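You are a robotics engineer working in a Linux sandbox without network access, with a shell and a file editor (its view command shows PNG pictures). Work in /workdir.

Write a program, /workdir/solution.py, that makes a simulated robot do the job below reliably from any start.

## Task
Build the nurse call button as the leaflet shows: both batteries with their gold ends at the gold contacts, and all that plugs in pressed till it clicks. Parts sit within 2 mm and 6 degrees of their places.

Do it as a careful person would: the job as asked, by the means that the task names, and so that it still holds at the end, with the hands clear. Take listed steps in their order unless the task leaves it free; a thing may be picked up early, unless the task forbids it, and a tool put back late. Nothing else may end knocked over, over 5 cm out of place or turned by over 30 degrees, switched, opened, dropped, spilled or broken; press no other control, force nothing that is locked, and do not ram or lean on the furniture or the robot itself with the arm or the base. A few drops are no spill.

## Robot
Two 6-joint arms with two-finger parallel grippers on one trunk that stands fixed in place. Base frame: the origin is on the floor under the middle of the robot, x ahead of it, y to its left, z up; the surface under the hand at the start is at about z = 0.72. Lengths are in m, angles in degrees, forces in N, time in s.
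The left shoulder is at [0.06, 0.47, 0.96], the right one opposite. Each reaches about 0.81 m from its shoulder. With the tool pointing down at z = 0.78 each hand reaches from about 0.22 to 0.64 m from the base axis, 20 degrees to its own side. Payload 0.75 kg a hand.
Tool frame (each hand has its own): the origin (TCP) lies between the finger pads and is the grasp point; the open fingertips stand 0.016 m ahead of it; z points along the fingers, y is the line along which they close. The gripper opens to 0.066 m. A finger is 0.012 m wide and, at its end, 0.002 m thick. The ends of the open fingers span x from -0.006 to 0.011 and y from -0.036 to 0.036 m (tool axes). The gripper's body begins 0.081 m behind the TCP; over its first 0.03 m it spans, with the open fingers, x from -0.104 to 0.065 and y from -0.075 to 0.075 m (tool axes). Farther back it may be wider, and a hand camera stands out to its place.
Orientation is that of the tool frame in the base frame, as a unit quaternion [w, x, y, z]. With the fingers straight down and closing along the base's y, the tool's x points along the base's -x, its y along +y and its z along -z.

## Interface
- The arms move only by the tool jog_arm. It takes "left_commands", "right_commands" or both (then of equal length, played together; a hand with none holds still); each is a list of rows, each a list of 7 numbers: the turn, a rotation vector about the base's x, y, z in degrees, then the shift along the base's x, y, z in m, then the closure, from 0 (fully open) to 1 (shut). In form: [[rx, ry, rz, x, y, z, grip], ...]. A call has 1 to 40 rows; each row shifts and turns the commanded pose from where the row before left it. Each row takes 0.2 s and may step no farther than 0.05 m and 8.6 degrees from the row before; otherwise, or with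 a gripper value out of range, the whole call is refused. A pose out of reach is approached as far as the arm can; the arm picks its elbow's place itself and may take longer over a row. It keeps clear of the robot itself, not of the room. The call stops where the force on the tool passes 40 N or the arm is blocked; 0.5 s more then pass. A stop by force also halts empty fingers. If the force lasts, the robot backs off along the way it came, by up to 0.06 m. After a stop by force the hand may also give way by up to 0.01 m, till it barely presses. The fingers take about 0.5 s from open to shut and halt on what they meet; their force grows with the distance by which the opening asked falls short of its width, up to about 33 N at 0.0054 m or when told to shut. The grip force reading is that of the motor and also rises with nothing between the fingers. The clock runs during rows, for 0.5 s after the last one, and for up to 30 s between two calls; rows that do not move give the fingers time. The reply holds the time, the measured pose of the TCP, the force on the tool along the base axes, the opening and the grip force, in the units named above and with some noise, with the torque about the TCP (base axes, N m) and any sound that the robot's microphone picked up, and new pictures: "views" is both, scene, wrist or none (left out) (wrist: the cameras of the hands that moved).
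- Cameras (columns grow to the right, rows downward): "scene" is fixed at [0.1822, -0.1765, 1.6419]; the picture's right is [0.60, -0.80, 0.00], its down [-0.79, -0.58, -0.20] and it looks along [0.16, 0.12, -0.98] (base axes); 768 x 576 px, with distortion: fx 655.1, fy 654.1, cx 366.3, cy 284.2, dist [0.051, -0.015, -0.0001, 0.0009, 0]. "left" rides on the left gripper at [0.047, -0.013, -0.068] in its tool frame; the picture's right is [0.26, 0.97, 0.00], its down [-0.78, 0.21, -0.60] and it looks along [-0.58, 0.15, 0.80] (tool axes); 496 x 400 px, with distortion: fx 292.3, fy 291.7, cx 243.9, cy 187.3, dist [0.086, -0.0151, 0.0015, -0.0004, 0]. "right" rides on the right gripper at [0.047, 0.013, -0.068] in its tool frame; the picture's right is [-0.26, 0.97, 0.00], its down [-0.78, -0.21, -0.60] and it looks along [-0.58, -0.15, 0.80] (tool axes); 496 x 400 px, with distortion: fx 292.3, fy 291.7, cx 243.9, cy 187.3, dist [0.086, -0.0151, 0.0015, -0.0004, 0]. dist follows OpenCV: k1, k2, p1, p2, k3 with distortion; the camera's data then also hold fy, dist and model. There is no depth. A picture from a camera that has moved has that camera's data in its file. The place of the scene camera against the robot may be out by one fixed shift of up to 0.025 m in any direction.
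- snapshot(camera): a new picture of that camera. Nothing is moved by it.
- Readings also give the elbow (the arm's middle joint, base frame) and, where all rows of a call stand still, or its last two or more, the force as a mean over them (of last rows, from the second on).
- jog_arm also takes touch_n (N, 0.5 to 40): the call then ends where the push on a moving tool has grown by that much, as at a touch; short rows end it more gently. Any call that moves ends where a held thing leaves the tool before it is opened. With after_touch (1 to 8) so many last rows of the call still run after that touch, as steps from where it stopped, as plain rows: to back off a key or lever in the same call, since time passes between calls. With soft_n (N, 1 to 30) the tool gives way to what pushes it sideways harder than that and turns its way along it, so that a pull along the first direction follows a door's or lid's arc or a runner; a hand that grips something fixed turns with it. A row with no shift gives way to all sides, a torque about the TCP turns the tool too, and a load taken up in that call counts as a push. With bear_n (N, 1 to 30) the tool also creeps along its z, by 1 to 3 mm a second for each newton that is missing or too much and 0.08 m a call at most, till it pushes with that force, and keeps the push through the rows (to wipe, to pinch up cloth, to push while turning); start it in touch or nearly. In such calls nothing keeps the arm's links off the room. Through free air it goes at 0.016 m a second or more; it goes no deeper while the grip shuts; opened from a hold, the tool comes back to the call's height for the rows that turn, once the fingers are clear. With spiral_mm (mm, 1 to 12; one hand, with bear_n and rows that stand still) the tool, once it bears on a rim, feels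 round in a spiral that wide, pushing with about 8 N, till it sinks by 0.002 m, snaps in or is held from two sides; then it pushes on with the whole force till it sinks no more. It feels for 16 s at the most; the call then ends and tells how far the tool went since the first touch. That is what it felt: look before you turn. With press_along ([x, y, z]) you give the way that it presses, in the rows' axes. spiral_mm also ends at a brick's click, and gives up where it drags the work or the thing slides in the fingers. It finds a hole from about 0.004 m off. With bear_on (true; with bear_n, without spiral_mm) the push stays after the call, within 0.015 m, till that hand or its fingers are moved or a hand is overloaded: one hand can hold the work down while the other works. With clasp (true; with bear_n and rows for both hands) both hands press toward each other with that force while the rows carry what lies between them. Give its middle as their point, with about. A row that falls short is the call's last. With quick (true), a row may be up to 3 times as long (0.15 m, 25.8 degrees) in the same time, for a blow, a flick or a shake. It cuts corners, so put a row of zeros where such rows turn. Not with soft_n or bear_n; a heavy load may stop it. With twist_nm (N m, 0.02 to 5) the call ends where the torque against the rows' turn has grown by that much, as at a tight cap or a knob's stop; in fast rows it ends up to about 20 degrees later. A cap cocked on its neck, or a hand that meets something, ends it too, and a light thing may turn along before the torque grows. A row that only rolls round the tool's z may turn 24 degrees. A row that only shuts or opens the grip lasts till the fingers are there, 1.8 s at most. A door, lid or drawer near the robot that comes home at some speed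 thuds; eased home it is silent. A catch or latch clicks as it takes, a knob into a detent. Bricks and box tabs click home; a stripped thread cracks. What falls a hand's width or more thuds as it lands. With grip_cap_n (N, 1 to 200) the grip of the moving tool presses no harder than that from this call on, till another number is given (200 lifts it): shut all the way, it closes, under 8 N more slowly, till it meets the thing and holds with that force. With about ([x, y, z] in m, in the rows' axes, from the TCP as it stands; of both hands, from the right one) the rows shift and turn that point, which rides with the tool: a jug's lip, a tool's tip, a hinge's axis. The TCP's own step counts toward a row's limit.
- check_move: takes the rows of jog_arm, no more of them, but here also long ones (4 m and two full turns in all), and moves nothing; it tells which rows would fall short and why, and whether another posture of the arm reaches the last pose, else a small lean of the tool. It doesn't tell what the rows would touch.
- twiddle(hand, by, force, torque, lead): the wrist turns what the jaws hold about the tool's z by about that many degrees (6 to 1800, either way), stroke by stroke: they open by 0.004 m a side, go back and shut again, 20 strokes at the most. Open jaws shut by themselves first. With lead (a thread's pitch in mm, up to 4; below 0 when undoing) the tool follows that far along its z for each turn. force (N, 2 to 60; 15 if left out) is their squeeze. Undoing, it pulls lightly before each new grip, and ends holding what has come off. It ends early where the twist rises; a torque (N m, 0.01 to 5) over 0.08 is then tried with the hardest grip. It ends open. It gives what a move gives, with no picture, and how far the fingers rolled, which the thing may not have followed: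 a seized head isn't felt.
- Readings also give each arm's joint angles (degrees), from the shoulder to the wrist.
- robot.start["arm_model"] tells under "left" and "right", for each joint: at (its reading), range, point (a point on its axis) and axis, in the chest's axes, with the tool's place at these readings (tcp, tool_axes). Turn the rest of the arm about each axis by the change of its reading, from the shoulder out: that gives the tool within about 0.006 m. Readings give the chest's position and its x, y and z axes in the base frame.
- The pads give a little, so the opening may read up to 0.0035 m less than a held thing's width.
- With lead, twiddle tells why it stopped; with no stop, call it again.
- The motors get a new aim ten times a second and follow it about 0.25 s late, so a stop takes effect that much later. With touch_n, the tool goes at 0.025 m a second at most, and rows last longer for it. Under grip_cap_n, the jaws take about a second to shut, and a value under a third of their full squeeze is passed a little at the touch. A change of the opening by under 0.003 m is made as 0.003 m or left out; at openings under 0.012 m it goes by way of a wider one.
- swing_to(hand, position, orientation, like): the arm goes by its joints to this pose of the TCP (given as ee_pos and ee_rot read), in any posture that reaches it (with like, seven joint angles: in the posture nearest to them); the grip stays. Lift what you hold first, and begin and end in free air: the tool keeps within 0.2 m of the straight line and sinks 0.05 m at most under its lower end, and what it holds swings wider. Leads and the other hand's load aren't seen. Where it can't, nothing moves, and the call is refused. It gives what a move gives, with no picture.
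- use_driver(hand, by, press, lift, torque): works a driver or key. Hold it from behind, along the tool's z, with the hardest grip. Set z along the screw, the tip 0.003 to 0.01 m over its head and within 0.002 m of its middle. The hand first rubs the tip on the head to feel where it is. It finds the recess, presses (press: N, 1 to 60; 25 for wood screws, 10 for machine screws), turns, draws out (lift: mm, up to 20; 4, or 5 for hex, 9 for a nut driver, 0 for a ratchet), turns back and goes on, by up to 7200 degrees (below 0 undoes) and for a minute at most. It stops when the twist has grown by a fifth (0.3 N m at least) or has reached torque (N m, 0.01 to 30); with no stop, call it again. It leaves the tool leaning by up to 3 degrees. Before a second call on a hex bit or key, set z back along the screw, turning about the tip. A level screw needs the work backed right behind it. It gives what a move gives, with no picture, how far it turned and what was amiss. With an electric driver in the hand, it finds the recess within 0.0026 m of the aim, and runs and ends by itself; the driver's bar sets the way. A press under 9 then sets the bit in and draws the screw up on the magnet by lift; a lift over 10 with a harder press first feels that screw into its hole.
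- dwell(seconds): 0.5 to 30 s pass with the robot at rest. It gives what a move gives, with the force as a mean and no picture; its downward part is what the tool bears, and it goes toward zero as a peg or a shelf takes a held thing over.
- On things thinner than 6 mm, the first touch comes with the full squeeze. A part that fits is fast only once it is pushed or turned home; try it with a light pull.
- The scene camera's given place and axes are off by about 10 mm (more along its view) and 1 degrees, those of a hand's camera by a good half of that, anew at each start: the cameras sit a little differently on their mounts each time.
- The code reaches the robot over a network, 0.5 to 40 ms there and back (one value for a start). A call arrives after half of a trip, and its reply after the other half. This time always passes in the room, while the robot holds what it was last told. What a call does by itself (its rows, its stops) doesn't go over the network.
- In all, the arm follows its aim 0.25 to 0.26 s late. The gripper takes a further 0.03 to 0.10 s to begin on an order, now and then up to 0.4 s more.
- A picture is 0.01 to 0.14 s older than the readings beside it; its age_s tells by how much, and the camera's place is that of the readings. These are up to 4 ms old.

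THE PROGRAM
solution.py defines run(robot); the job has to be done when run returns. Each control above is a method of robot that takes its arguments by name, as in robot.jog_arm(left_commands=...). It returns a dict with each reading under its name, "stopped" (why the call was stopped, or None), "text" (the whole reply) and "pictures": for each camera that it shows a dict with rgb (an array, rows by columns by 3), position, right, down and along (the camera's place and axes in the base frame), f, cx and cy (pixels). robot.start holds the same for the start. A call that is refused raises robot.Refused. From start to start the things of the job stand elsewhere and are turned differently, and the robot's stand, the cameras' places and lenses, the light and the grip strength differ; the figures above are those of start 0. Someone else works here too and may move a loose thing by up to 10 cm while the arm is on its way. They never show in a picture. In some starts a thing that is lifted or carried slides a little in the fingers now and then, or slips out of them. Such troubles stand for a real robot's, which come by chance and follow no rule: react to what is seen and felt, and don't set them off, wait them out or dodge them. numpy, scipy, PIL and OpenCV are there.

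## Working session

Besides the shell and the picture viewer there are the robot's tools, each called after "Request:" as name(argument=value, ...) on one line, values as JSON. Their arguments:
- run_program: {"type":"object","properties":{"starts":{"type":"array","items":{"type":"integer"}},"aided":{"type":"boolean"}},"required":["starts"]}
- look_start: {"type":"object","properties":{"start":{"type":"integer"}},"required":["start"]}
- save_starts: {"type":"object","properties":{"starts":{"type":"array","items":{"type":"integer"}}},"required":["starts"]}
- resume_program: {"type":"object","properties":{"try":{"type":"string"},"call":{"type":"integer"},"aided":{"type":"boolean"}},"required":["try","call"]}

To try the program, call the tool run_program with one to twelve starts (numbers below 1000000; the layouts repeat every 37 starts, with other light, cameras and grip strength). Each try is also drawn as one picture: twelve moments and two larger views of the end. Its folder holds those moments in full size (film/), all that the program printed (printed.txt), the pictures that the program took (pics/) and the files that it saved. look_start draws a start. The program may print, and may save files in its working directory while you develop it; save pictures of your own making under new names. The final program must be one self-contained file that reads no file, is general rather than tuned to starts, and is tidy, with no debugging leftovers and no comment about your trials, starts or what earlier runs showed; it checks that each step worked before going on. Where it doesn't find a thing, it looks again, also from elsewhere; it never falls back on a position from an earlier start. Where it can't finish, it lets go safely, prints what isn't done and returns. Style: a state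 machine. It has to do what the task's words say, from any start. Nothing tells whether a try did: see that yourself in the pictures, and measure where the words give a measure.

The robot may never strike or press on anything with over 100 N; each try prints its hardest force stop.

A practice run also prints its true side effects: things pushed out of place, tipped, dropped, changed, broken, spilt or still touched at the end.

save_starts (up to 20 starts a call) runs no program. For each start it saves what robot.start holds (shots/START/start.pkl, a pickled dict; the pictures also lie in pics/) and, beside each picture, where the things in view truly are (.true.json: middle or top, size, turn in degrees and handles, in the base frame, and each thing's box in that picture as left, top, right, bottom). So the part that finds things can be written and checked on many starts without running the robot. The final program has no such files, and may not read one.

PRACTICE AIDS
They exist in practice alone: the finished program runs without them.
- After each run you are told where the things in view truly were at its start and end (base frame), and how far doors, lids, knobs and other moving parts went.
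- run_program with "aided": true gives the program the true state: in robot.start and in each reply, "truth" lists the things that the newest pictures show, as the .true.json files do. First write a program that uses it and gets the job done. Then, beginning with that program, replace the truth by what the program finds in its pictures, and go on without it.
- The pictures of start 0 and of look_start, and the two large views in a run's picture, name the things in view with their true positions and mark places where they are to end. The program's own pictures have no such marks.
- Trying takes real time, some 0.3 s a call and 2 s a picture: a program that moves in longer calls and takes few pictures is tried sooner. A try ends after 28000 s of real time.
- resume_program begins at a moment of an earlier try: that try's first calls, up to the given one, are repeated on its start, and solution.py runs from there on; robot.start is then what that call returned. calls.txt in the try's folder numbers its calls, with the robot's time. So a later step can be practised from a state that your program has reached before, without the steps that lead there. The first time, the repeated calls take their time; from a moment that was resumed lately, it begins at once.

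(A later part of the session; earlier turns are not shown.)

```bash
cd /workdir && cat src/k_job.py
```

```text
# ---------------------------------------------------------------- the job

MOST_SETBACKS = 16
GRIP_FORCES, FINGERTIP_FORCES = (4, 8, 12, 16, 19, 22, 25, 27), (5, 10, 15, 19, 23, 26, 29, 32)
PRESS_OPENING = 8 * MM
# Where a part is aimed at one attempt after the other, in the tool's axes; a hand's camera judges x least well.
AIMS = np.array([(0, 0, 0), (-0.7, 0, 0), (1.2, 0, 0), (-1.6, 0, 0), (0, 1, 0), (0, -1, 0)]) * MM


def insertion_failed(heights):
    """Whether more force has stopped bringing a part deeper although it is not in, or the fingers slip past it."""
    on_rim = len(heights) > 3 and heights[-3] - heights[-1] < 0.5 * MM and heights[-1] > -1.5 * MM
    return on_rim or heights[-1] < -7 * MM


def press_failed(heights):
    """Whether the fingertips stay too high for a part that is in its place, or have come down beside it."""
    return len(heights) > 3 and heights[-1] > 5.5 * MM or heights[-1] < -4.5 * MM


class Job:
    """The state machine. Each state is a method that returns the next one; any Trouble leads to `recover`."""

    def __init__(self, robot):
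        self.rig = Rig(robot)
        self.scene, self.random = Scene(self.rig), np.random.default_rng(0)
        self.arm, self.part, self.grip, self.roll, self.target = self.rig.arms[0], None, None, None, None
        self.setbacks = self.relays = self.misses = self.touches = self.doubt = 0
        self.surveyed = self.perched = False
        self.cover, self.done, self.to_inspect = self.scene.parts[-1].host, [], []

    def run(self):
        state = self.get_ready
        while state:
            try:
                state = state()
            except Trouble as trouble:
                print(f"Setback: {trouble}.")
                self.setbacks += 1
                if isinstance(trouble, Slip) and self.arm.held:
                    self.lose()
                state = self.recover if self.setbacks <= MOST_SETBACKS else self.finish

    # ---- states

    def get_ready(self):
        for arm in self.rig.arms:
            self.scene.view(arm, self.rig.robot.start["pictures"][arm.side])
        return self.find_board

    def find_board(self):
        """Looks from above; failing that, again with the arms drawn back, and then with the hands' cameras."""
        camera = ("scene", "scene", "left", "right")[self.setbacks % 4]
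        for arm in self.rig.arms if self.setbacks else ():
            arm.anchor(parking(arm))
        mat = find_work_board(View(self.rig.call("snapshot", camera=camera)["pictures"][camera]))
        if mat is None:
            raise Trouble(f"the {camera} camera does not show the work board")
        self.scene.begin(mat)
        return self.survey

    def survey(self):
        """Each hand looks over its half of the work board, which also shows how its joint readings err."""
        scene, votes = self.scene, 0
        for arm, side in zip(self.rig.arms, (-1, 1)):
            tied = 0
            for x, y, distance in ((0.2, -0.05, 0.29), (0.1, -0.11, 0.24), (0.02, 0, 0.19)):
                view = self.observe(apply(scene.pose(scene.mat), (side * x, y, 0)), distance, arms=[arm], tries=30)
                if any(view.tied):
                    tied, votes = tied + 1, votes + leaflet_votes(scene, view)
                    place_leaflet(scene, votes)
                    review(scene, view)
            if not tied:
                raise Trouble(f"the {arm.side} hand does not find the work board")
        self.surveyed = True
        return self.next_part

    def next_part(self):
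        """Takes up the leaflet's next part. The circuit board is checked again after each part that it takes, and
        before the cover so is each part that the cover will hide."""
        parts, last = self.scene.parts, self.part
        part = next((part for part in parts if not part.seated), None)
        if last and last.seated and last not in self.done:
            self.done.append(last)
            self.to_inspect += parts[:parts.index(part)] if part is self.cover else [last.host] * (last.host is parts[0])
        inspect = len(self.to_inspect) > 0 and (last.seated or part is not last)
        if inspect:
            part = self.to_inspect.pop(0)
            part.seated = False
        if part is not self.part or inspect:
            self.part, self.setbacks, self.relays, self.touches = part, 0, 0, 0
        return self.finish if part is None else self.inspect if inspect else self.examine if part.known else self.search

    def search(self):
        """Looks where the part has been least looked for, then follows up its best likeness."""
        scene, part = self.scene, self.part
        grid = apply(scene.pose(scene.mat), FIELD_GRID[5::10, 5::10]).reshape(-1, 3)
        part.unseen = np.ones(len(grid)) * part.unseen / np.mean(part.unseen)
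        if part.sure:
            part.unseen += 8 * np.exp(-(norm(grid - scene.centre(part)) / 0.1) ** 2)
            part.sure = False
        for _ in range(3):
            best = (np.exp(-(norm(grid[:, None] - grid) / 0.07) ** 2) @ part.unseen).argmax()
            view = self.observe(grid[best], 0.2, self.askew(0.25))
            missed = np.clip((norm(grid - view.camera[:3, 3]) / 0.33) ** 6, 0.03, 0.8)
            part.unseen *= np.where(view.sees(grid, scene.bodies(), 30), missed, 1)
            part.unseen[norm(grid - grid[best]) < 0.04] *= 0.3
            review(scene, view)
            if part.known:
                return self.examine
        lead = best_lead(scene, part)
        if lead is None:
            part.ruled_out.clear()
            part.leads.clear()
            raise Trouble(f"the {part.name} is nowhere to be seen")
        scene.put(part, lead, spread(3, 5))
        return self.examine

    def examine(self):
        """Looks at the part from nearby, and from two more sides where its attitude is not plain."""
        scene, part = self.scene, self.part
        spot, distance = scene.centre(part), 0.118 + 1.5 * part.radius
        views = [self.observe(spot, distance, self.askew(0.12 * min(self.setbacks, 3)))]
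        part.known = locate(scene, part, views, spot, FAINT)
        T = scene.pose(part)
        if part.known and (part.shiny or not part.sure or tilt(T) > 20 * DEG):
            lying = 20 * DEG < tilt(T) < 160 * DEG
            axis = np.cross(UP, T[:3, 1]) + 0.1 * T[:3, 2] if part.shiny else T[:3, 2 if lying else 0]
            views += [self.observe(scene.centre(part), distance, UP + side * unit(axis * (1, 1, 0))) for side in (-0.85, 0.85)]
            part.known = locate(scene, part, views, scene.centre(part), (LIKELY + FOUND) / 2)
        if not part.known:
            part.ruled_out.append(spot)
            review(scene, views[0])
            raise Trouble(f"the {part.name} is not where it was")
        part.leads.clear()
        scene.track(views[-1], part)
        review(scene, views[0], part)
        return self.decide

    def decide(self):
        """Is the part home, in its place but askew or not yet pushed home, or still to be fetched?"""
        part = self.part
        aside, height, lean, turn = self.offset()
        part.clicked &= aside < 6 * MM
        if part.clicked:
            part.seated = abs(turn) < 3.2 * DEG or not part.topples or self.touches >= 3
        elif not part.clicks:
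            part.seated = aside < 1.6 * MM and height < 2 * MM and max(lean, abs(turn)) < 4 * DEG
        elif aside < 3 * MM and height < part.entry and max(lean, abs(turn)) < 15 * DEG and not self.perched:
            if self.touches < 4:
                return self.press
            part.seated = height < 2 * MM
        return self.next_part if part.seated else self.plan

    def plan(self):
        """Chooses hand and grip: straight to the part's place, or by way of rests where it can be taken anew."""
        part = self.part
        self.doubt = 0 if part.flat or part.clicked else 2.5
        self.misses, self.perched, self.touches = 0, False, self.touches + 1 if part.clicked else 0
        plan = self.best_plan()
        if not plan.steps:
            raise Trouble(f"no hand can take the {part.name} as it lies")
        self.arm, self.grip, self.scene.belief.value[part], self.roll = plan.step(0)
        return self.pick

    def pick(self):
        scene, part, arm, grip = self.scene, self.part, self.arm, self.grip

        def above(height):
            return raised(scene.pose(part) @ grip.tool @ self.roll, height)

        top = apply(scene.pose(part), part.points)[:, 2].max() - apply(above(0), FINGERTIP)[2]
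        arm.opening = WIDEST
        travel(scene, arm, above(top + 0.035))
        self.watch()
        arm.opening = widest(scene, part, grip, above(0), (7, 5, 3.5))
        arm.move(above(top + 0.007))
        self.watch()
        arm.settle(above(top + 0.003), 0.9 * MM)
        arm.move(above(0), 0.004)
        if norm(arm.settle(above(0), 0.6 * MM, 5)) > 3 * MM:
            raise Trouble(f"the fingers do not get round the {part.name}")
        arm.grip(max(grip.width - 7 * MM, 0))
        scene.take(arm, part, grip)
        if not self.holding():
            self.release()
            raise Trouble(f"the fingers did not close on the {part.name} as they should")
        if part.clicked:
            return self.straighten
        arm.rise(0.03)
        return self.deliver

    def straighten(self):
        """Turns a part that has clicked in askew, without lifting it."""
        scene, part = self.scene, self.part
        try:
            self.arm.move(nudge(scene.pose(part), np.r_[0, 0, 0, -UP * self.offset()[3]]) @ inv(scene.belief.value[part]))
        finally:
            self.release()
        return self.check

    def deliver(self):
        """Chooses where the part goes, as it now sits in the hand."""
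        scene, part, hold = self.scene, self.part, copy.copy(self.grip)
        if not self.watch() or self.misses == len(AIMS):
            self.doubt = np.inf
        hold.tool = inv(scene.belief.value[part])
        plan = self.best_plan((self.arm, hold))
        if not plan.steps:
            return self.put_away
        *_, place, play = plan.step(1)
        if len(plan.steps) == 2:
            self.target = inv(scene.seat(part)) @ place
            return self.approach
        self.target = inv(scene.pose(scene.mat)) @ place @ hold.tool @ play @ inv(hold.tool)
        self.target[2, 3] -= apply(self.target, part.points)[:, 2].min()
        return self.set_down

    def put_away(self):
        """Chooses a place for the held part that needs no knowledge of how it sits in the hand."""
        scene = self.scene
        self.target = inv(scene.pose(scene.mat)) @ let_down(scene, self.arm, self.part, gaping(self.grip, 1.5 * MM))
        return self.set_down

    def set_down(self):
        scene, arm = self.scene, self.arm

        def above(height):
            return raised(scene.pose(scene.mat) @ self.target, height) @ inv(scene.belief.value[self.part])

        travel(scene, arm, above(0.015))
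        self.watch()
        if norm(arm.settle(above(0.004), MM, 3)) > 5 * MM and self.setbacks < MOST_SETBACKS:
            raise Trouble(f"the {self.part.name} cannot be brought down there")
        arm.press(above(0), (2,), lambda heights: False)
        self.release()
        self.relays += 1
        self.setbacks += 1
        return self.examine

    def approach(self):
        travel(self.scene, self.arm, self.over_place(self.part.entry + 0.028))
        self.watch()
        return self.insert

    def insert(self):
        """Lines the part up with its place and pushes it in; where it meets the rim, aims anew."""
        part, arm = self.part, self.arm
        arm.move(self.over_place(part.entry + 0.005), 0.006)
        if not self.watch() and self.misses:
            return self.put_away
        T = self.over_place(part.entry + 1.2 * MM)
        if norm(gap(T, arm.tool())[3:]) > 8 * DEG or norm(arm.settle(T, 0.35 * MM)[:2]) > 2.5 * MM:
            self.misses += 1
            raise Trouble(f"the {part.name} cannot be lined up with its place")
        forces = (3, 6) if not part.clicks else GRIP_FORCES[:5] if part.topples else GRIP_FORCES
        self.push(self.over_place(min(part.entry - 2.5 * MM, 3.5 * MM) * part.clicks), forces, insertion_failed)
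        if part.clicked or self.watch() and self.stands_in_place():
            self.release()
            return self.check
        self.misses += 1
        if self.misses == len(AIMS):
            raise Trouble(f"the {part.name} does not go in")
        return self.insert

    def press(self):
        """Pushes the part home with the fingertips."""
        scene, part = self.scene, self.part
        x = (0, 0.55, -0.45)[self.touches % 3] * part.radius * (not part.topples)
        top = part.points[norm(part.points[:, :2]) > 0.49 * PRESS_OPENING, 2].max()
        touches = np.array([grip.tool for grip in grips(0, (x / MM, 0, top / MM), range(0, 360, 15), lean=54)])
        tools, bodies = scene.seat(part) @ touches, scene.obstacles(part)
        (index, _), arm = min(((best_pose(arm, tools, PRESS_OPENING, bodies, aslant(part, tools), 200), arm)
                               for arm in self.rig.arms), key=lambda option: option[0][1])
        self.touches += 1
        if index is None:
            raise Trouble(f"no hand can press the {part.name}")
        height = max(self.offset()[1], 0)
        self.arm, arm.opening = arm, PRESS_OPENING
        travel(scene, arm, raised(tools[index], height + 0.018))
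        scene.look(arm)
        arm.settle(raised(scene.seat(part) @ touches[index], height + 0.007), 0.6 * MM)
        self.perched = self.push(scene.seat(part) @ touches[index], FINGERTIP_FORCES, press_failed) and not part.clicked
        arm.rise(0.03)
        if self.perched:
            scene.put(part, raised(scene.seat(part), part.entry), spread(1.5, 4), part.host)
            raise Trouble(f"the {part.name} does not stand as it should to be pushed home")
        return self.check

    def check(self):
        """Looks whether the part that the hand has just left sits in its place."""
        self.arm.grip(WIDEST, 0.03)
        seen = self.seen_in_place(self.scene.look(self.arm))
        return self.decide if seen and (self.part.clicked or self.stands_in_place()) else self.inspect

    def inspect(self):
        """The same from above, and if need be from other sides."""
        part = self.part
        if part.clicked:
            self.scene.put(part, self.scene.seat(part), spread(0.5, 1), part.host)
        for slant in (0, 0.25, 0.35):
            if self.seen_in_place(self.observe(self.scene.centre(part), 0.11 + part.radius, self.askew(slant))):
                return self.decide
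        return self.examine

    def recover(self):
        """Gets the hand clear of the work and takes the job up again."""
        if not self.surveyed:
            return self.find_board
        arm = self.arm
        if arm.held and arm.held.clicked:
            self.scene.let_go(arm.held)
        if not arm.held and arm.opening < arm.gap - 2 * MM:
            arm.grip(min(arm.gap + 6 * MM, WIDEST))
        low = self.scene.pose(self.scene.mat)[2, 3] + 0.06 - apply(arm.tool(), FINGERTIP)[2]
        if low > 0:
            arm.rise(min(low, 0.015) if arm.held else low)
        return self.deliver if arm.held else self.next_part

    def finish(self):
        for step in (self.empty_hand, *[functools.partial(park, self.scene, arm) for arm in self.rig.arms]):
            for _ in range(3 * self.surveyed):
                try:
                    step()
                    break
                except Trouble as trouble:
                    print(f"Setback: {trouble}.")
        left = [part.name for part in self.scene.parts if not part.seated]
        silent = [part.name for part in self.scene.parts if part.seated and part.clicks and not part.clicked]
        print(f"Not done: {', '.join(left)} not fitted." if left else "The call button is built.")
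        if silent:
            print(f"Not sure: no click was heard from {', '.join(silent)}.")

    # ---- steps that the states share

    def observe(self, spot, distance, direction=UP, arms=None, tries=4):
        self.arm, tool = vantage(self.scene, arms or self.rig.arms, spot, distance, direction)
        self.arm.opening = WIDEST
        travel(self.scene, self.arm, tool)
        return self.scene.survey(self.arm, tries)

    def best_plan(self, held=None):
        luck = functools.partial(self.random.exponential, 0.4 * min(self.setbacks, 5))
        return Plan(self.scene, self.part, luck, 2 + 2 * self.relays, self.doubt, held)

    def askew(self, amount):
        return UP + self.random.normal(0, amount, 3) * (1, 1, 0)

    def watch(self):
        """Looks where the part is now, before the fingers or between them; returns whether that shows."""
        scene, part = self.scene, self.part
        if part.holder and not self.holding(4 * MM):
            raise Slip(f"the {part.name} is no longer in the hand")
        view = scene.look(self.arm)
        for amount in (0.7, 4):
            if part.holder:
                scene.slide(part, amount)
            else:
                scene.belief.loosen(part, spread((amount, amount, amount / 3), (0, 0, amount)))
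            if scene.track(view, part, 10).good:
                return True
        if not part.holder:
            raise Trouble(f"the {part.name} is not where it was")
        return False

    def seen_in_place(self, view):
        scene, part = self.scene, self.part
        home = part.clicked or not part.clicks
        height = 0 if home else np.clip(self.offset()[1], 0, part.entry)
        noise = spread((0.6, 0.6, 1 if part.clicked else 2), (1.5, 1.5, 4) if home else 3)
        scene.put(part, raised(scene.seat(part), height), noise, part.host)
        part.flat = part.sure = False
        result = scene.track(view, part, 10)
        return result.good and (home or result.support > 0.7 and self.offset()[1] > -2 * MM)

    def stands_in_place(self):
        """Whether the part is far enough in its place to stay there by itself."""
        aside, height, lean, _ = self.offset()
        return aside < 3 * MM and -3 * MM < height < self.part.steady and lean < (12 if self.part.clicks else 3) * DEG

    def holding(self, tolerance=2.2 * MM):
        return abs(self.arm.gap + 1.1 * MM - self.grip.width) < tolerance

    def offset(self):
        """How far the part is beside and above its place, and how far it leans and is turned from it."""
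        part, T = self.part, self.scene.pose(self.part)
        seats = self.scene.seat(part) @ part.alike
        seat = seats[np.argmax((seats[:, :3, :3] * T[:3, :3]).sum((1, 2)))]
        shift = apply(T - seat, part.centre)
        turn = seat[:3, :3].T @ gap(T, seat)[3:]
        if len(part.alike) > 4:
            turn -= unit(rotvec(part.alike[1])) * (unit(rotvec(part.alike[1])) @ turn)
        turn = seat[:3, :3] @ turn
        return norm(shift[:2]), shift[2], norm(turn[:2]), turn[2]

    def over_place(self, height):
        """The tool's pose that holds the part so high over its place."""
        scene, part = self.scene, self.part
        return raised(scene.seat(part) @ self.target, height) @ inv(scene.belief.value[part]) @ pose(AIMS[self.misses])

    def push(self, T, forces, stuck):
        """Pushes until there is a click or the heights show the part to be `stuck`, which is returned."""
        clicks = self.rig.clicks
        try:
            return stuck(self.arm.press(T, forces, lambda heights: self.rig.clicks > clicks or stuck(heights)))
        finally:
            self.part.clicked |= self.rig.clicks > clicks
            self.scene.jostle()

    def release(self):
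        self.scene.let_go(self.part)
        self.arm.grip(widest(self.scene, self.part, self.grip, self.arm.tool(), (8, 6, 4.5, 3.5, 2.5)))
        self.arm.rise(0.032)

    def lose(self):
        """Takes a part that has left the fingers to lie below them."""
        scene, part = self.scene, self.part
        centre, turn = scene.centre(part), scene.pose(part)[:3, :3]
        centre[2] = min(centre[2], Ground(scene, part).rest(part, centre, turn)[0])
        scene.put(part, pose(centre - turn @ part.centre, turn), spread(5, 5))

    def empty_hand(self):
        if self.arm.held:
            self.put_away()()


def run(robot):
    Job(robot).run()
```

```bash
cd /workdir && cat src/d_view.py src/e_belief.py src/f_arm.py
```

```text
# ---------------------------------------------------------------- pictures and fitting shapes to them

class View:
    """One picture with its lens, the camera's pose as best known, and what the fingers hide."""

    def __init__(self, picture):
        self.rgb = np.asarray(picture["rgb"])[..., :3].astype(np.float32)
        self.height, self.width = self.rgb.shape[:2]
        self.focal = np.array([picture["f"], picture.get("fy", picture["f"])])
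        self.centre = np.array([picture["cx"], picture["cy"]])
        self.lens = np.array(picture.get("dist", np.zeros(5)), float)
        axes = np.array([picture["right"], picture["down"], picture["along"]]).T
        self.read = pose(picture["position"], Rotation.from_matrix(axes).as_matrix())
        self.camera = self.read
        self.hidden = np.zeros((self.height, self.width), np.uint8)

    def project(self, points, camera=None):
        p = apply(inv(self.camera if camera is None else camera), points)
        x, y = np.moveaxis(np.clip(p[..., :2] / np.maximum(p[..., 2:], 1e-4), -1.6, 1.6), -1, 0)
        k1, k2, p1, p2 = self.lens[:4]
        r = x * x + y * y
        radial = 1 + k1 * r + k2 * r * r
        bent = (x * radial + 2 * p1 * x * y + p2 * (r + 2 * x * x), y * radial + p1 * (r + 2 * y * y) + 2 * p2 * x * y)
        return np.stack(bent, -1) * self.focal + self.centre

    def rays(self, pixels):
        K = np.array([[self.focal[0], 0, self.centre[0]], [0, self.focal[1], self.centre[1]], [0, 0, 1]])
        flat = cv2.undistortPoints(np.asarray(pixels, float).reshape(-1, 1, 2), K, self.lens)[:, 0]
        return unit(np.c_[flat, np.ones(len(flat))]) @ self.camera[:3, :3].T

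    def shows(self, pixels, margin=2):
        u, v = np.moveaxis(np.rint(pixels).astype(int), -1, 0)
        inside = (u >= margin) & (u < self.width - margin) & (v >= margin) & (v < self.height - margin)
        return inside & (self.hidden[np.clip(v, 0, self.height - 1), np.clip(u, 0, self.width - 1)] == 0)

    def sample(self, pixels, image=None):
        image = self.rgb if image is None else image
        return cv2.remap(image, pixels.astype(np.float32), None, cv2.INTER_LINEAR, borderMode=cv2.BORDER_REPLICATE)

    def sees(self, points, bodies, margin=8):
        """Which of the points lie in the picture with nothing before them."""
        ways = points - self.camera[:3, 3]
        clear = cast(bodies, self.camera[:3, 3], unit(ways))[0] > norm(ways) - 3 * MM
        return clear & (ways @ self.camera[:3, 2] > 0) & self.shows(self.project(points), margin)

    def render(self, bodies):
        """Every second pixel of every second row: where it is, and the point and the paint that it should show."""
        pixels = np.stack(np.meshgrid(np.arange(0.5, self.width, 2), np.arange(0.5, self.height, 2)), -1)
        rays, shape = self.rays(pixels), pixels.shape[:2]
        depth, paint, _ = cast(bodies, self.camera[:3, 3], rays)
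        return pixels, (self.camera[:3, 3] + rays * np.minimum(depth, 9)[:, None]).reshape(*shape, 3), paint.reshape(shape)

    def hide(self, bodies):
        met = (self.render(bodies)[2] >= 0).astype(np.uint8)
        self.hidden = cv2.dilate(cv2.resize(met, (self.width, self.height)), np.ones((7, 7)))

    def read_colours(self, bodies, purple):
        """Rates how unlike each paint each pixel is, from 0 to 1. The light is taken from the work board, whose tint
        is returned (`purple` where too little of it shows); work board and table are matched patch by patch."""
        pixels, points, paint = self.render(bodies)
        tint = tints(self.rgb)
        small, near = self.sample(pixels, tint), self.shows(pixels) & (norm(points - self.camera[:3, 3]) < 0.5)
        grounds = [cv2.erode((near & (paint == k)).astype(np.uint8), np.ones((3, 3))) > 0 for k in range(2)]
        if grounds[0].sum() > 2000:
            purple = np.median(small[grounds[0]], 0)
        grain, tint, small = (1.5 / np.exp(tint[..., 0])) ** 2, tint - purple, small - purple
        window = (int(0.035 * self.focal[0] / max(self.camera[2, 3] - TABLE_HEIGHT, 0.1)),) * 2
        self.unlike = np.zeros((len(TINTS), self.height, self.width), np.float32)
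        for k, (dark, bright, *chroma) in enumerate(TINTS):
            usual, width = np.array(chroma[::2]), np.array(chroma[1::2])
            if k < 2:
                weight = (grounds[k] & (norm((small[..., 1:] - usual) / width) < (3, 6)[k])).astype(np.float32)
                shift = cv2.blur((small[..., 1:] - usual) * weight[..., None], window) / (cv2.blur(weight, window) + 0.005)[..., None]
                usual = usual + cv2.resize(shift, (self.width, self.height))
            off = ((tint[..., 1:] - usual) ** 2 / (width ** 2 + grain[..., None])).sum(2)
            off += ((tint[..., 0] - np.clip(tint[..., 0], dark, bright)) / 0.2) ** 2
            self.unlike[k] = np.minimum(off / 10, 1)
        return purple

    def evidence(self, pixels, behind):
        """How much these pixels speak for each paint, from -1 to 1, against the paints expected `behind`."""
        u, v = np.moveaxis(np.rint(pixels).astype(int), -1, 0)
        u, v = np.clip(u, 0, self.width - 1), np.clip(v, 0, self.height - 1)
        unlike = self.unlike[:, v, u]
        return (np.minimum(unlike[:2].min(0), self.unlike[behind, v, u]) - unlike) * self.shows(pixels, 0)


class Edges:
    """Where the targets' outlines should show: points, picture normals and the colour step along each normal."""

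    def __init__(self, view, targets, others, spacing):
        eye = view.camera[:3, 3]
        found = [np.zeros((0, 9))]
        for solids, T in targets:
            for number, solid in enumerate(solids):
                if solid.style != MUTE:
                    frame = T @ solid.frame
                    far = max(norm(frame[:3, 3] - eye), 0.07)
                    p, t = outline(solid, apply(inv(T), eye), spacing * far / view.focal[0])
                    found.append(np.c_[apply(frame, p * solid.half), unit(t * solid.half) @ frame[:3, :3].T,
                                       np.tile((solid.paint, solid.style, number), (len(p), 1))])
        found = np.vstack(found)
        found = found[view.shows(view.project(found[:, :3]), 4) & ((found[:, :3] - eye) @ view.camera[:3, 2] > 0.02)]
        X, tangent, (own, style, number) = found[:, :3], found[:, 3:6], found[:, 6:].astype(int).T
        ray, far = unit(X - eye), norm(X - eye)
        across = unit(np.cross(ray, tangent)) / view.focal[0] * np.where(style == DRAWN, 2, 1.2)[:, None]
        depth, paint, _ = cast(targets + others, eye, unit(np.vstack([ray - across, ray + across])))
        depth, paint = depth.reshape(2, -1), paint.reshape(2, -1)
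        keep = (depth.max(0) > far - np.where(style == HOLLOW, 9, 1.5) * MM) & (depth.min(0) < far + 4 * MM)
        keep &= (paint >= 0).all(0) & (norm(np.cross(ray, tangent)) > 0.25)
        keep &= np.where(style == DRAWN, paint[0] == paint[1],
                         (paint == own).any(0) & ((paint[0] != paint[1]) | (style == SHINY)))
        step = LOG_COLOUR[np.where(style == DRAWN, own, paint[1])] - LOG_COLOUR[paint[0]]
        outward = np.where(style == DRAWN, 0, np.sign(depth[1].clip(0, 9) - depth[0].clip(0, 9)))
        self.points, self.step, self.style, self.solid = X[keep], step[keep], style[keep], number[keep]
        self.outward = (outward * (paint[0] != paint[1]))[keep]
        self.pixels = view.project(self.points)
        normal = unit(view.project(self.points + 1e-4 * tangent[keep]) - self.pixels)[:, ::-1] * (1, -1)
        beside = view.project(self.points + 0.1 * across[keep]) - self.pixels
        self.normals = normal * np.sign((normal * beside).sum(1))[:, None]

    def search(self, view, reach):
        """Looks along each normal for the expected step or line; returns its offset in pixels and its strength."""
        k = 2 if reach <= 6 else 1
        offsets = np.arange(-reach - 3, reach + 3.01, 1 / k)
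        line = self.pixels[:, None] + offsets[:, None] * self.normals[:, None]
        drawn, shiny = (self.style == DRAWN)[:, None], (self.style == SHINY)[:, None]
        side = (self.normals[:, ::-1] * (1, -1) * np.where(shiny, 1.5, 0.7))[:, None]
        strips = np.array([view.sample(line + side * step) for step in range(-2, 3)])
        profile = strips.mean(0)
        logs = np.log(profile + 12)
        weight = self.step - 0.6 * self.step.mean(1, keepdims=True)
        weight /= np.maximum((weight * self.step).sum(1, keepdims=True), 0.04)
        level = (logs * weight[:, None]).sum(2)
        ridge = level - np.maximum(np.roll(level, 2 * k, 1), np.roll(level, -2 * k, 1))
        rise = np.where(drawn, ridge, np.roll(level, -k, 1) - np.roll(level, k, 1))
        along = norm(np.log((strips[3] + strips[4] + 24) / (strips[0] + strips[1] + 24)))
        contrast = 2.4 * norm(np.roll(logs, -k, 1) - np.roll(logs, k, 1)) - 1.2 * along - 0.03
        rise = np.where(shiny, np.minimum(contrast, 0.8), np.minimum(rise, 1.5))
        rise[~view.shows(line, 0) | (np.abs(offsets) > reach)] = 0
        best = np.argmax(rise * (1 - 0.5 * (offsets / (reach + 1)) ** 2), 1)
        best = np.clip(best, 3 * k, len(offsets) - 1 - 3 * k)
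        rows = np.arange(len(best))
        near = best[:, None] + np.arange(-2 * k, 2 * k + 1)
        colours = profile[rows[:, None], near]
        slope = (np.diff(colours, axis=1) * unit(colours[:, -1] - colours[:, 0])[:, None]).sum(2)
        bright = (colours[:, 1:] + colours[:, :-1]).sum(2)
        peak = np.where(drawn, bright - bright.min(1, keepdims=True), slope)
        peak = np.maximum(peak - 0.4 * peak.max(1, keepdims=True), 0) + 1e-9
        return (peak * (offsets[near][:, 1:] - 0.5 / k)).sum(1) / peak.sum(1), rise[rows, best]


class Fit:
    """A fitted frame and what the picture alone says of it, rated by how strong the edge is at each expected point
    and by how many pixels it misses that point."""

    def __init__(self, frame, information=np.zeros((6, 6)), strengths=np.zeros(0), misses=np.zeros(0)):
        self.frame, self.information = frame, information
        self.agreement = (np.clip((strengths - 0.08) / 0.15, 0, 1) * (2.5 * np.exp(-(misses / 1.2) ** 2) - 1) - 0.5).sum()
        strengths = strengths * (np.abs(misses) < 1.2)
        self.found, self.expected = int((strengths > 0.15).sum()), len(strengths)
        self.support = self.found / max(self.expected, 1)
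        self.merit = np.minimum(strengths, 0.7).sum() * self.support + 1e-6 * self.expected


def fit(view, solids, others, frame, prior, reaches=(5, 3, 2), spacing=3.0, start=None):
    """Moves the solids' frame until their edges meet the picture's.

    `prior` is the information matrix that ties the frame to where it was; the search begins at `start`. A seventh
    unknown takes up how much blur swells or shrinks the whole outline.
    """
    current = frame if start is None else start
    tie = np.diag(np.full(7, 1 / 0.2 ** 2))
    tie[:6, :6] = prior
    for reach in reaches:
        edges = Edges(view, [(solids, current)], others, spacing)
        X = edges.points
        if len(X) < 8:
            return Fit(current)
        offset, strength = edges.search(view, reach)
        pull = ((view.project(X + 1e-5 * np.eye(3)[:, None]) - edges.pixels) * edges.normals).sum(2).T / 1e-5
        J = np.c_[pull, np.cross(X - current[:3, 3], pull), edges.outward]
        trust = np.clip((strength - 0.08) / 0.25, 0, 1) / (0.5 ** 2 * max(1, len(X) / 40))
        away, change = np.r_[gap(current, frame), 0], np.zeros(7)
        for scale in np.geomspace(reach * 1.2, max(0.8, reach * 0.25), 6):
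            weight = trust / (1 + ((offset - J @ change) / scale) ** 2) ** 2
            H = (J.T * weight) @ J
            change = np.linalg.solve(H + tie, J.T @ (weight * offset) - tie @ away)
        current = nudge(current, change[:6])
    information = H[:6, :6] - np.outer(H[6, :6], H[6, :6]) / (H[6, 6] + tie[6, 6])
    return Fit(current, information, strength, offset - J @ change)


def spread(shift, turn):
    """The covariance of independent errors: shifts in mm and turns in degrees, one or three of each."""
    return np.diag(np.r_[np.ones(3) * shift * MM, np.ones(3) * turn * DEG] ** 2)


def tints(rgb):
    """Each pixel's brightness, red against green, and blue against yellow, as logarithms."""
    mix = np.array([[1 / 3, 1 / 3, 1 / 3], [1, -1, 0], [-0.5, -0.5, 1]], np.float32)
    return np.log(cv2.GaussianBlur(rgb, (0, 0), 0.8) + 4) @ mix.T


# ---------------------------------------------------------------- what is known, and how well

def moved(value, step):
    return nudge(value, step) if value.ndim == 2 else value + step


class Belief:
    """An extended Kalman filter over poses and joint errors, six numbers to a key."""

    def __init__(self):
        self.value, self.slot, self.cov = {}, {}, np.zeros((0, 0))

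    def linearise(self, function, keys):
        """The pose that `function` gives now, and how it depends on the keys."""
        base, H = function(), np.zeros((6, len(self.cov)))
        for key in keys:
            kept = self.value[key]
            for i, step in enumerate(1e-5 * np.eye(6)):
                self.value[key] = moved(kept, step)
                H[:, self.slot[key].start + i] = gap(function(), base) / 1e-5
            self.value[key] = kept
        return base, H

    def define(self, key, function, keys, noise):
        """Makes `key` what `function` gives from `keys`, with new errors of covariance `noise`."""
        if key not in self.slot:
            self.slot[key] = slice(len(self.cov), len(self.cov) + 6)
            self.cov = np.pad(self.cov, (0, 6))
        self.value[key], H = self.linearise(function, keys)
        slot, cross = self.slot[key], H @ self.cov
        self.cov[slot], self.cov[:, slot] = cross, cross.T
        self.cov[slot, slot] = cross @ H.T + noise

    def loosen(self, key, noise):
        self.cov[self.slot[key], self.slot[key]] += noise

    def fade(self, key, keep, sigma):
        """Lets an error that comes and goes forget all but the share `keep` of itself."""
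        slot = self.slot[key]
        self.value[key] = self.value[key] * keep
        self.cov[slot] *= keep[:, None]
        self.cov[:, slot] *= keep
        self.loosen(key, np.diag((1 - keep ** 2) * sigma ** 2))

    def doubt(self, H, step, prior):
        """Widens the covariance along the errors that would explain a surprising measured `step`."""
        errors = self.cov @ H.T @ prior @ step
        self.cov += np.outer(errors, errors)

    def update(self, H, information, pull, floor):
        """Takes in a measurement in information form, trusted no better than the covariance `floor`."""
        soften = np.linalg.inv(np.eye(6) + information @ floor)
        information, pull = soften @ information, soften @ pull
        cross = self.cov @ H.T
        gain = cross @ np.linalg.inv(np.eye(6) + information @ H @ cross)
        step = gain @ pull
        self.cov -= gain @ information @ cross.T
        self.cov = (self.cov + self.cov.T) / 2
        for key, slot in self.slot.items():
            self.value[key] = moved(self.value[key], step[slot])


# ---------------------------------------------------------------- the arms

UPPER_ARM, FOREARM, HAND = np.array([0.05955, 0, 0.3]), 0.3, 0.1998
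DOWN = np.diag([-1.0, 1.0, -1.0])
JOINT_LOW, JOINT_HIGH = np.array([[-150, -60, 24, -125, 16, -168], [150, 67, 165, 125, 120, 168]]) * DEG
JOINT_SPARE = np.array([5, 1.3, 3, 10, 2, 2]) * DEG
JOINT_ERROR = np.array([0.9, 0.5, 0.5, 2.3, 1.0, 3.2]) * DEG
JOINT_SLACK = np.array([0.06, 0.05, 0.05, 0.2, 0.2, 0.2]) * DEG
STIFFNESS = np.array([43, 265, 227, 10, 37, 10.0])
LEARNING = np.array([0.5, 0.4, 0.15, 0.1, 0.05, 0.1])
JOINT_SETS = np.array([(1, 1, 0, 0, 1, 0), (1, 1, 0, 1, 1, 1), (1, 1, 1, 1, 1, 1)])
LEAST_STEP = np.array([0.03, 0.05, 0.1, 0.2, 0.3, 0.3]) * DEG


class Trouble(Exception):
    """A step that did not work out; the job decides how to go on."""


class Slip(Trouble):
    """The held part has left the fingers."""


def arm_pose(shoulder, q, jacobian=False):
    turns = [rot_z(q[0])]
    for rot, angle in zip((rot_y, rot_y, rot_z, rot_y, rot_z), q[1:]):
        turns.append(turns[-1] @ rot(angle))
    elbow = shoulder + turns[1] @ UPPER_ARM
    wrist = elbow + turns[2][:, 2] * FOREARM
    T = pose(wrist + turns[5][:, 2] * HAND, turns[5])
    if not jacobian:
        return T
    axes = np.array([turn[:, k] for turn, k in zip(turns, (2, 1, 1, 2, 1, 2))])
    return np.c_[np.cross(axes, T[:3, 3] - np.array([shoulder, shoulder, elbow, wrist, wrist, wrist])), axes].T


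def arm_joints(shoulder, T):
    """The elbow-up joint angles for one tool pose or a stack of them; the arm is stretched where it falls short."""
    R = T[..., :3, :3]
    x, y, z = np.moveaxis(T[..., :3, 3] - R[..., 2] * HAND - shoulder, -1, 0)
    upper, crank = norm(UPPER_ARM), np.arctan2(UPPER_ARM[0], UPPER_ARM[2])
    bend = np.arccos(np.clip((x * x + y * y + z * z - upper ** 2 - FOREARM ** 2) / (2 * upper * FOREARM), -1, 1))
    waist = np.arctan2(y, x)
    lift = np.arctan2(np.hypot(x, y), z) - np.arctan2(FOREARM * np.sin(bend), upper + FOREARM * np.cos(bend))
    c, s, cp, sp = np.cos(waist), np.sin(waist), np.cos(lift + bend), np.sin(lift + bend)
    M = np.stack([np.stack(row, -1) for row in ((c * cp, s * cp, -sp), (-s, c, 0 * c), (c * sp, s * sp, cp))], -2) @ R
    return np.stack([waist, lift - crank, bend + crank, np.arctan2(M[..., 1, 2], M[..., 0, 2]),
                     np.arccos(np.clip(M[..., 2, 2], -1, 1)), np.arctan2(M[..., 2, 1], -M[..., 2, 0])], -1)


def sag(q):
    """How far each joint's command must lie from it to bear the arm's weight."""
    upper, fore = np.sin(q[1] + 0.196), np.sin(q[1] + q[2])
    return np.array([0, 0.4 - 0.44 * upper - 1.48 * fore, -0.5 * fore, 0, 0, 0]) * DEG


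def friction(q):
    """How much farther it must lie to make the joint move."""
    return np.array([0.25, 0.31 + 0.55 * abs(np.sin(q[1] + 0.196)), 0.33, 0.14, 0.14, 0.25]) * DEG


class Arm:
    """One arm: where its tool and camera truly are, and moves that make up for its soft, sticky joints."""

    def __init__(self, rig, side):
        self.rig, self.side, self.belief = rig, side, rig.belief
        start = rig.robot.start
        self.shoulder = start["chest position"] + start["arm_model"][side]["point"][1] @ np.array(start["chest axes"])
        self.keys = [(side, name) for name in ("stand", "errors", "slack", "mount")]
        self.stand, self.errors, self.slack, self.mount = self.keys
        self.belief.define(self.stand, lambda: pose(self.shoulder), [], spread((2.5, 2, 1.5), (0.2, 0.25, 0.1)))
        self.belief.define(self.errors, lambda: np.zeros(6), [], np.diag(JOINT_ERROR ** 2))
        self.belief.define(self.slack, lambda: np.zeros(6), [], np.diag(JOINT_SLACK ** 2))
        self.joints = None
        self.read(start)
        mount = inv(self.reading) @ View(start["pictures"][side]).read
        self.belief.define(self.mount, lambda: mount, [], spread((4.5, 4.5, 6), 0.5))
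        self.command, self.anchored = self.reading, False
        self.opening, self.held = WIDEST, None
        self.drag, self.lead = np.zeros(6), np.zeros((2, 6))
        self.berth, self.calibrations = 4 * MM, 0
        self.purple = np.array([4.36, 0.01, 0.49], np.float32)

    def read(self, reply):
        w, x, y, z = reply[self.side + "_ee_rot"]
        self.reading = pose(reply[self.side + "_ee_pos"], Rotation.from_quat((x, y, z, w)).as_matrix())
        joints = arm_joints(self.shoulder, self.reading)
        if self.joints is not None:
            self.belief.fade(self.slack, np.exp(-np.abs(joints - self.joints) / (12 * DEG)), JOINT_SLACK)
        self.joints, self.gap = joints, reply[self.side + "_finger_gap"]

    def error(self):
        return self.belief.value[self.errors] + self.belief.value[self.slack]

    def tool(self, joints=None):
        """Where the tool truly is, or would be at other joint readings."""
        return self.belief.value[self.stand] @ arm_pose(0, (self.joints if joints is None else joints) + self.error())

    def camera(self):
        return self.tool() @ self.belief.value[self.mount]

    def solve(self, T):
        """The joint readings at which the tool truly has the pose T."""
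        return arm_joints(0, inv(self.belief.value[self.stand]) @ T) - self.error()

    def reach(self, T):
        """The same, kept within the joints' ranges."""
        return np.clip(self.solve(T), JOINT_LOW - JOINT_SPARE, JOINT_HIGH + JOINT_SPARE)

    def anchor(self, T):
        """Swings to a pose in free air, which also tells exactly what the arm is commanded to do."""
        q = self.reach(T) + sag(self.reach(T))
        command = arm_pose(self.shoulder, q)
        x, y, z, w = Rotation.from_matrix(command[:3, :3]).as_quat()
        like = q / DEG * ((-1, 1, 1, -1, 1, -1) if self.side == "left" else 1)
        reply = self.rig.call("swing_to", hand=self.side, position=command[:3, 3].tolist(),
                              orientation=np.array([w, x, y, z]).tolist(), like=np.insert(like, 2, 0).tolist())
        self.command, self.anchored, self.drag = command, True, np.zeros(6)
        self.heed(reply)

    def heed(self, reply):
        """Raises what went wrong in a move; what the arm is commanded to do is then known only roughly."""
        short = "out of reach" in reply["text"]
        if not short and not reply["stopped"]:
            return
        self.command = arm_pose(self.shoulder, self.joints + sag(self.joints))
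        self.anchored, self.drag = False, np.zeros(6)
        if "robot's body" in reply["text"]:
            self.berth += 2 * MM
        if "left the tool" in (reply["stopped"] or ""):
            raise Slip(f"the part slipped out of the {self.side} hand")
        raise Trouble(f"the {self.side} arm " + ("fell short" if short else "was stopped"))

    def send(self, commands, openings=None):
        """Plays joint commands as rows, split where a step would be too long."""
        rows, q = [], arm_joints(self.shoulder, self.command)
        for k, target in enumerate(commands):
            self.opening = self.opening if openings is None else openings[k]
            closure = float(np.clip(1 - self.opening / WIDEST, 0, 1))
            for n in range(1, 99):
                poses = [self.command] + [arm_pose(self.shoulder, q + (target - q) * (i + 1) / n) for i in range(n)]
                steps = np.array([gap(b, a) for a, b in zip(poses, poses[1:])])
                if norm(steps[:, :3]).max() < 0.045 and norm(steps[:, 3:]).max() < 8.3 * DEG:
                    break
            rows += [[*(step[3:] / DEG).tolist(), *step[:3].tolist(), closure] for step in steps]
            self.command, q = poses[-1], target
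        for first in range(0, len(rows), 40):
            self.heed(self.rig.call("jog_arm", views="none", **{self.side + "_commands": rows[first:first + 40]}))

    def drive(self, q, push=0):
        """The command that brings the joints to q against weight and friction, and pushes down with `push` newtons."""
        lead = friction(q) + np.where(self.drag > 0, *self.lead)
        return q + sag(q) + lead * self.drag - arm_pose(self.shoulder, q, True)[2] * push / STIFFNESS

    def follow(self, path, rest=1):
        """Moves through a list of joint readings."""
        commands, last = [], self.joints
        for q in path:
            self.drag = np.clip(self.drag + (q - last) / (0.1 * DEG), -1, 1)
            commands.append(self.drive(q))
            last = q
        self.send(commands + commands[-1:] * rest)

    def line(self, T, step=0.012):
        """Joint readings along the straight way to the pose T."""
        here = self.tool()
        way = gap(T, here)
        n = int(max(norm(way[:3]) / step, norm(way[3:]) / (6 * DEG))) + 1
        return [self.reach(nudge(here, way * (k + 1) / n)) for k in range(n)]

    def move(self, T, step=0.012):
        self.follow(self.line(T, step))

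    def rise(self, height):
        self.move(raised(self.tool(), height), 0.006)

    def correct(self, T):
        """One small step toward the pose T; returns the joint readings aimed at. The arm aims its elbow and its
        rolls coarsely, so they are left at rest where the other joints will do."""
        here, weights = self.tool(), 1 / np.r_[np.full(3, 0.1 * MM), np.full(3, 0.9 * DEG)]
        miss = gap(T @ pose(FINGERTIP), here @ pose(FINGERTIP)) * weights
        J = arm_pose(self.shoulder, self.joints + self.error(), True)
        J[:3] += np.cross(J[3:].T, here[:3, :3] @ FINGERTIP).T
        for used in JOINT_SETS:
            A = J * weights[:, None] * used
            step = np.linalg.solve(A.T @ A + np.eye(6) / (10 * DEG) ** 2, A.T @ miss)
            if norm(A @ step - miss) < 1:
                break
        goal = np.clip(self.joints + step, JOINT_LOW - JOINT_SPARE, JOINT_HIGH + JOINT_SPARE)
        self.drag = np.where(np.abs(step) > LEAST_STEP, np.sign(step), 0)
        self.send([self.drive(goal)] * 2)
        return goal

    def settle(self, T, tolerance, tries=8):
        """Corrects until the fingertips are where the pose T puts them, learning each joint's friction in either
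        direction on the way; returns the miss that is left."""
        lead = self.lead
        for attempt in range(tries + 1):
            miss = apply(T - self.tool(), FINGERTIP)
            near = norm(miss * (1, 1, 0.5)) < tolerance * (1 + attempt / 6)
            if attempt == tries or near and norm(gap(T, self.tool())[3:]) < 1.2 * DEG:
                break
            lesson = (self.correct(T) - self.joints) * LEARNING * np.array([self.drag > 0, -1.0 * (self.drag < 0)])
            self.lead = np.clip(self.lead + np.clip(lesson, -0.2 * DEG, 0.2 * DEG), -0.4 * DEG, 0.5 * DEG)
        if norm(miss) > 2.5 * MM:
            self.lead = lead
        return miss

    def press(self, T, forces, enough):
        """Goes down to the pose T and pushes on, harder step by step and keeping the wrist from bending, until
        `enough(heights)` for the fingertips' heights over T so far; then takes the force off. Returns the heights."""
        bend, heights = np.zeros(6), []
        try:
            self.correct(T)
            for force in forces:
                heights.append(apply(self.tool() - T, FINGERTIP)[2])
                if enough(heights):
                    break
                off = self.tool()[:3, 3] - T[:3, 3]
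                level = pose(T[:3, 3] + np.r_[np.clip(off[:2], -1.5 * MM, 1.5 * MM), off[2]], T[:3, :3])
                bend[3:] = np.clip(bend + 0.6 * (self.reach(level) - self.joints), -3 * DEG, 3 * DEG)[3:]
                self.drag = np.sign(self.reach(raised(level, -MM)) - self.reach(level)) * (1, 1, 1, 0, 0, 0)
                command = self.drive(self.reach(raised(level, -MM)), force) + bend
                command = np.clip(command, JOINT_LOW - 2 * JOINT_SPARE, JOINT_HIGH + 2 * JOINT_SPARE)
                self.send([(command + arm_joints(self.shoulder, self.command)) / 2] + [command] * 3)
        except Slip:
            raise
        except Trouble:
            pass
        self.drag = np.zeros(6)
        self.send([self.drive(self.joints, 2)] * 2)
        return heights

    def grip(self, opening, pace=0.0032):
        steps = np.linspace(self.opening, opening, max(int(abs(opening - self.opening) / pace), 1) + 1)[1:]
        self.send([arm_joints(self.shoulder, self.command)] * (len(steps) + 1), [*steps, opening])


class Rig:
    """The robot: passes calls on, keeps both arms' readings and counts the clicks that it hears."""

    def __init__(self, robot):
        self.robot, self.belief, self.clicks = robot, Belief(), 0
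        self.arms = [Arm(self, side) for side in ("left", "right")]

    def call(self, control, **arguments):
        try:
            reply = getattr(self.robot, control)(**arguments)
        except self.robot.Refused as refusal:
            raise Trouble(f"{control} was refused: {refusal}") from refusal
        for arm in self.arms:
            if arm.side + "_ee_pos" in reply:
                arm.read(reply)
        self.clicks += any(word in str(reply.get("heard")) for word in ("snap", "click"))
        return reply
```

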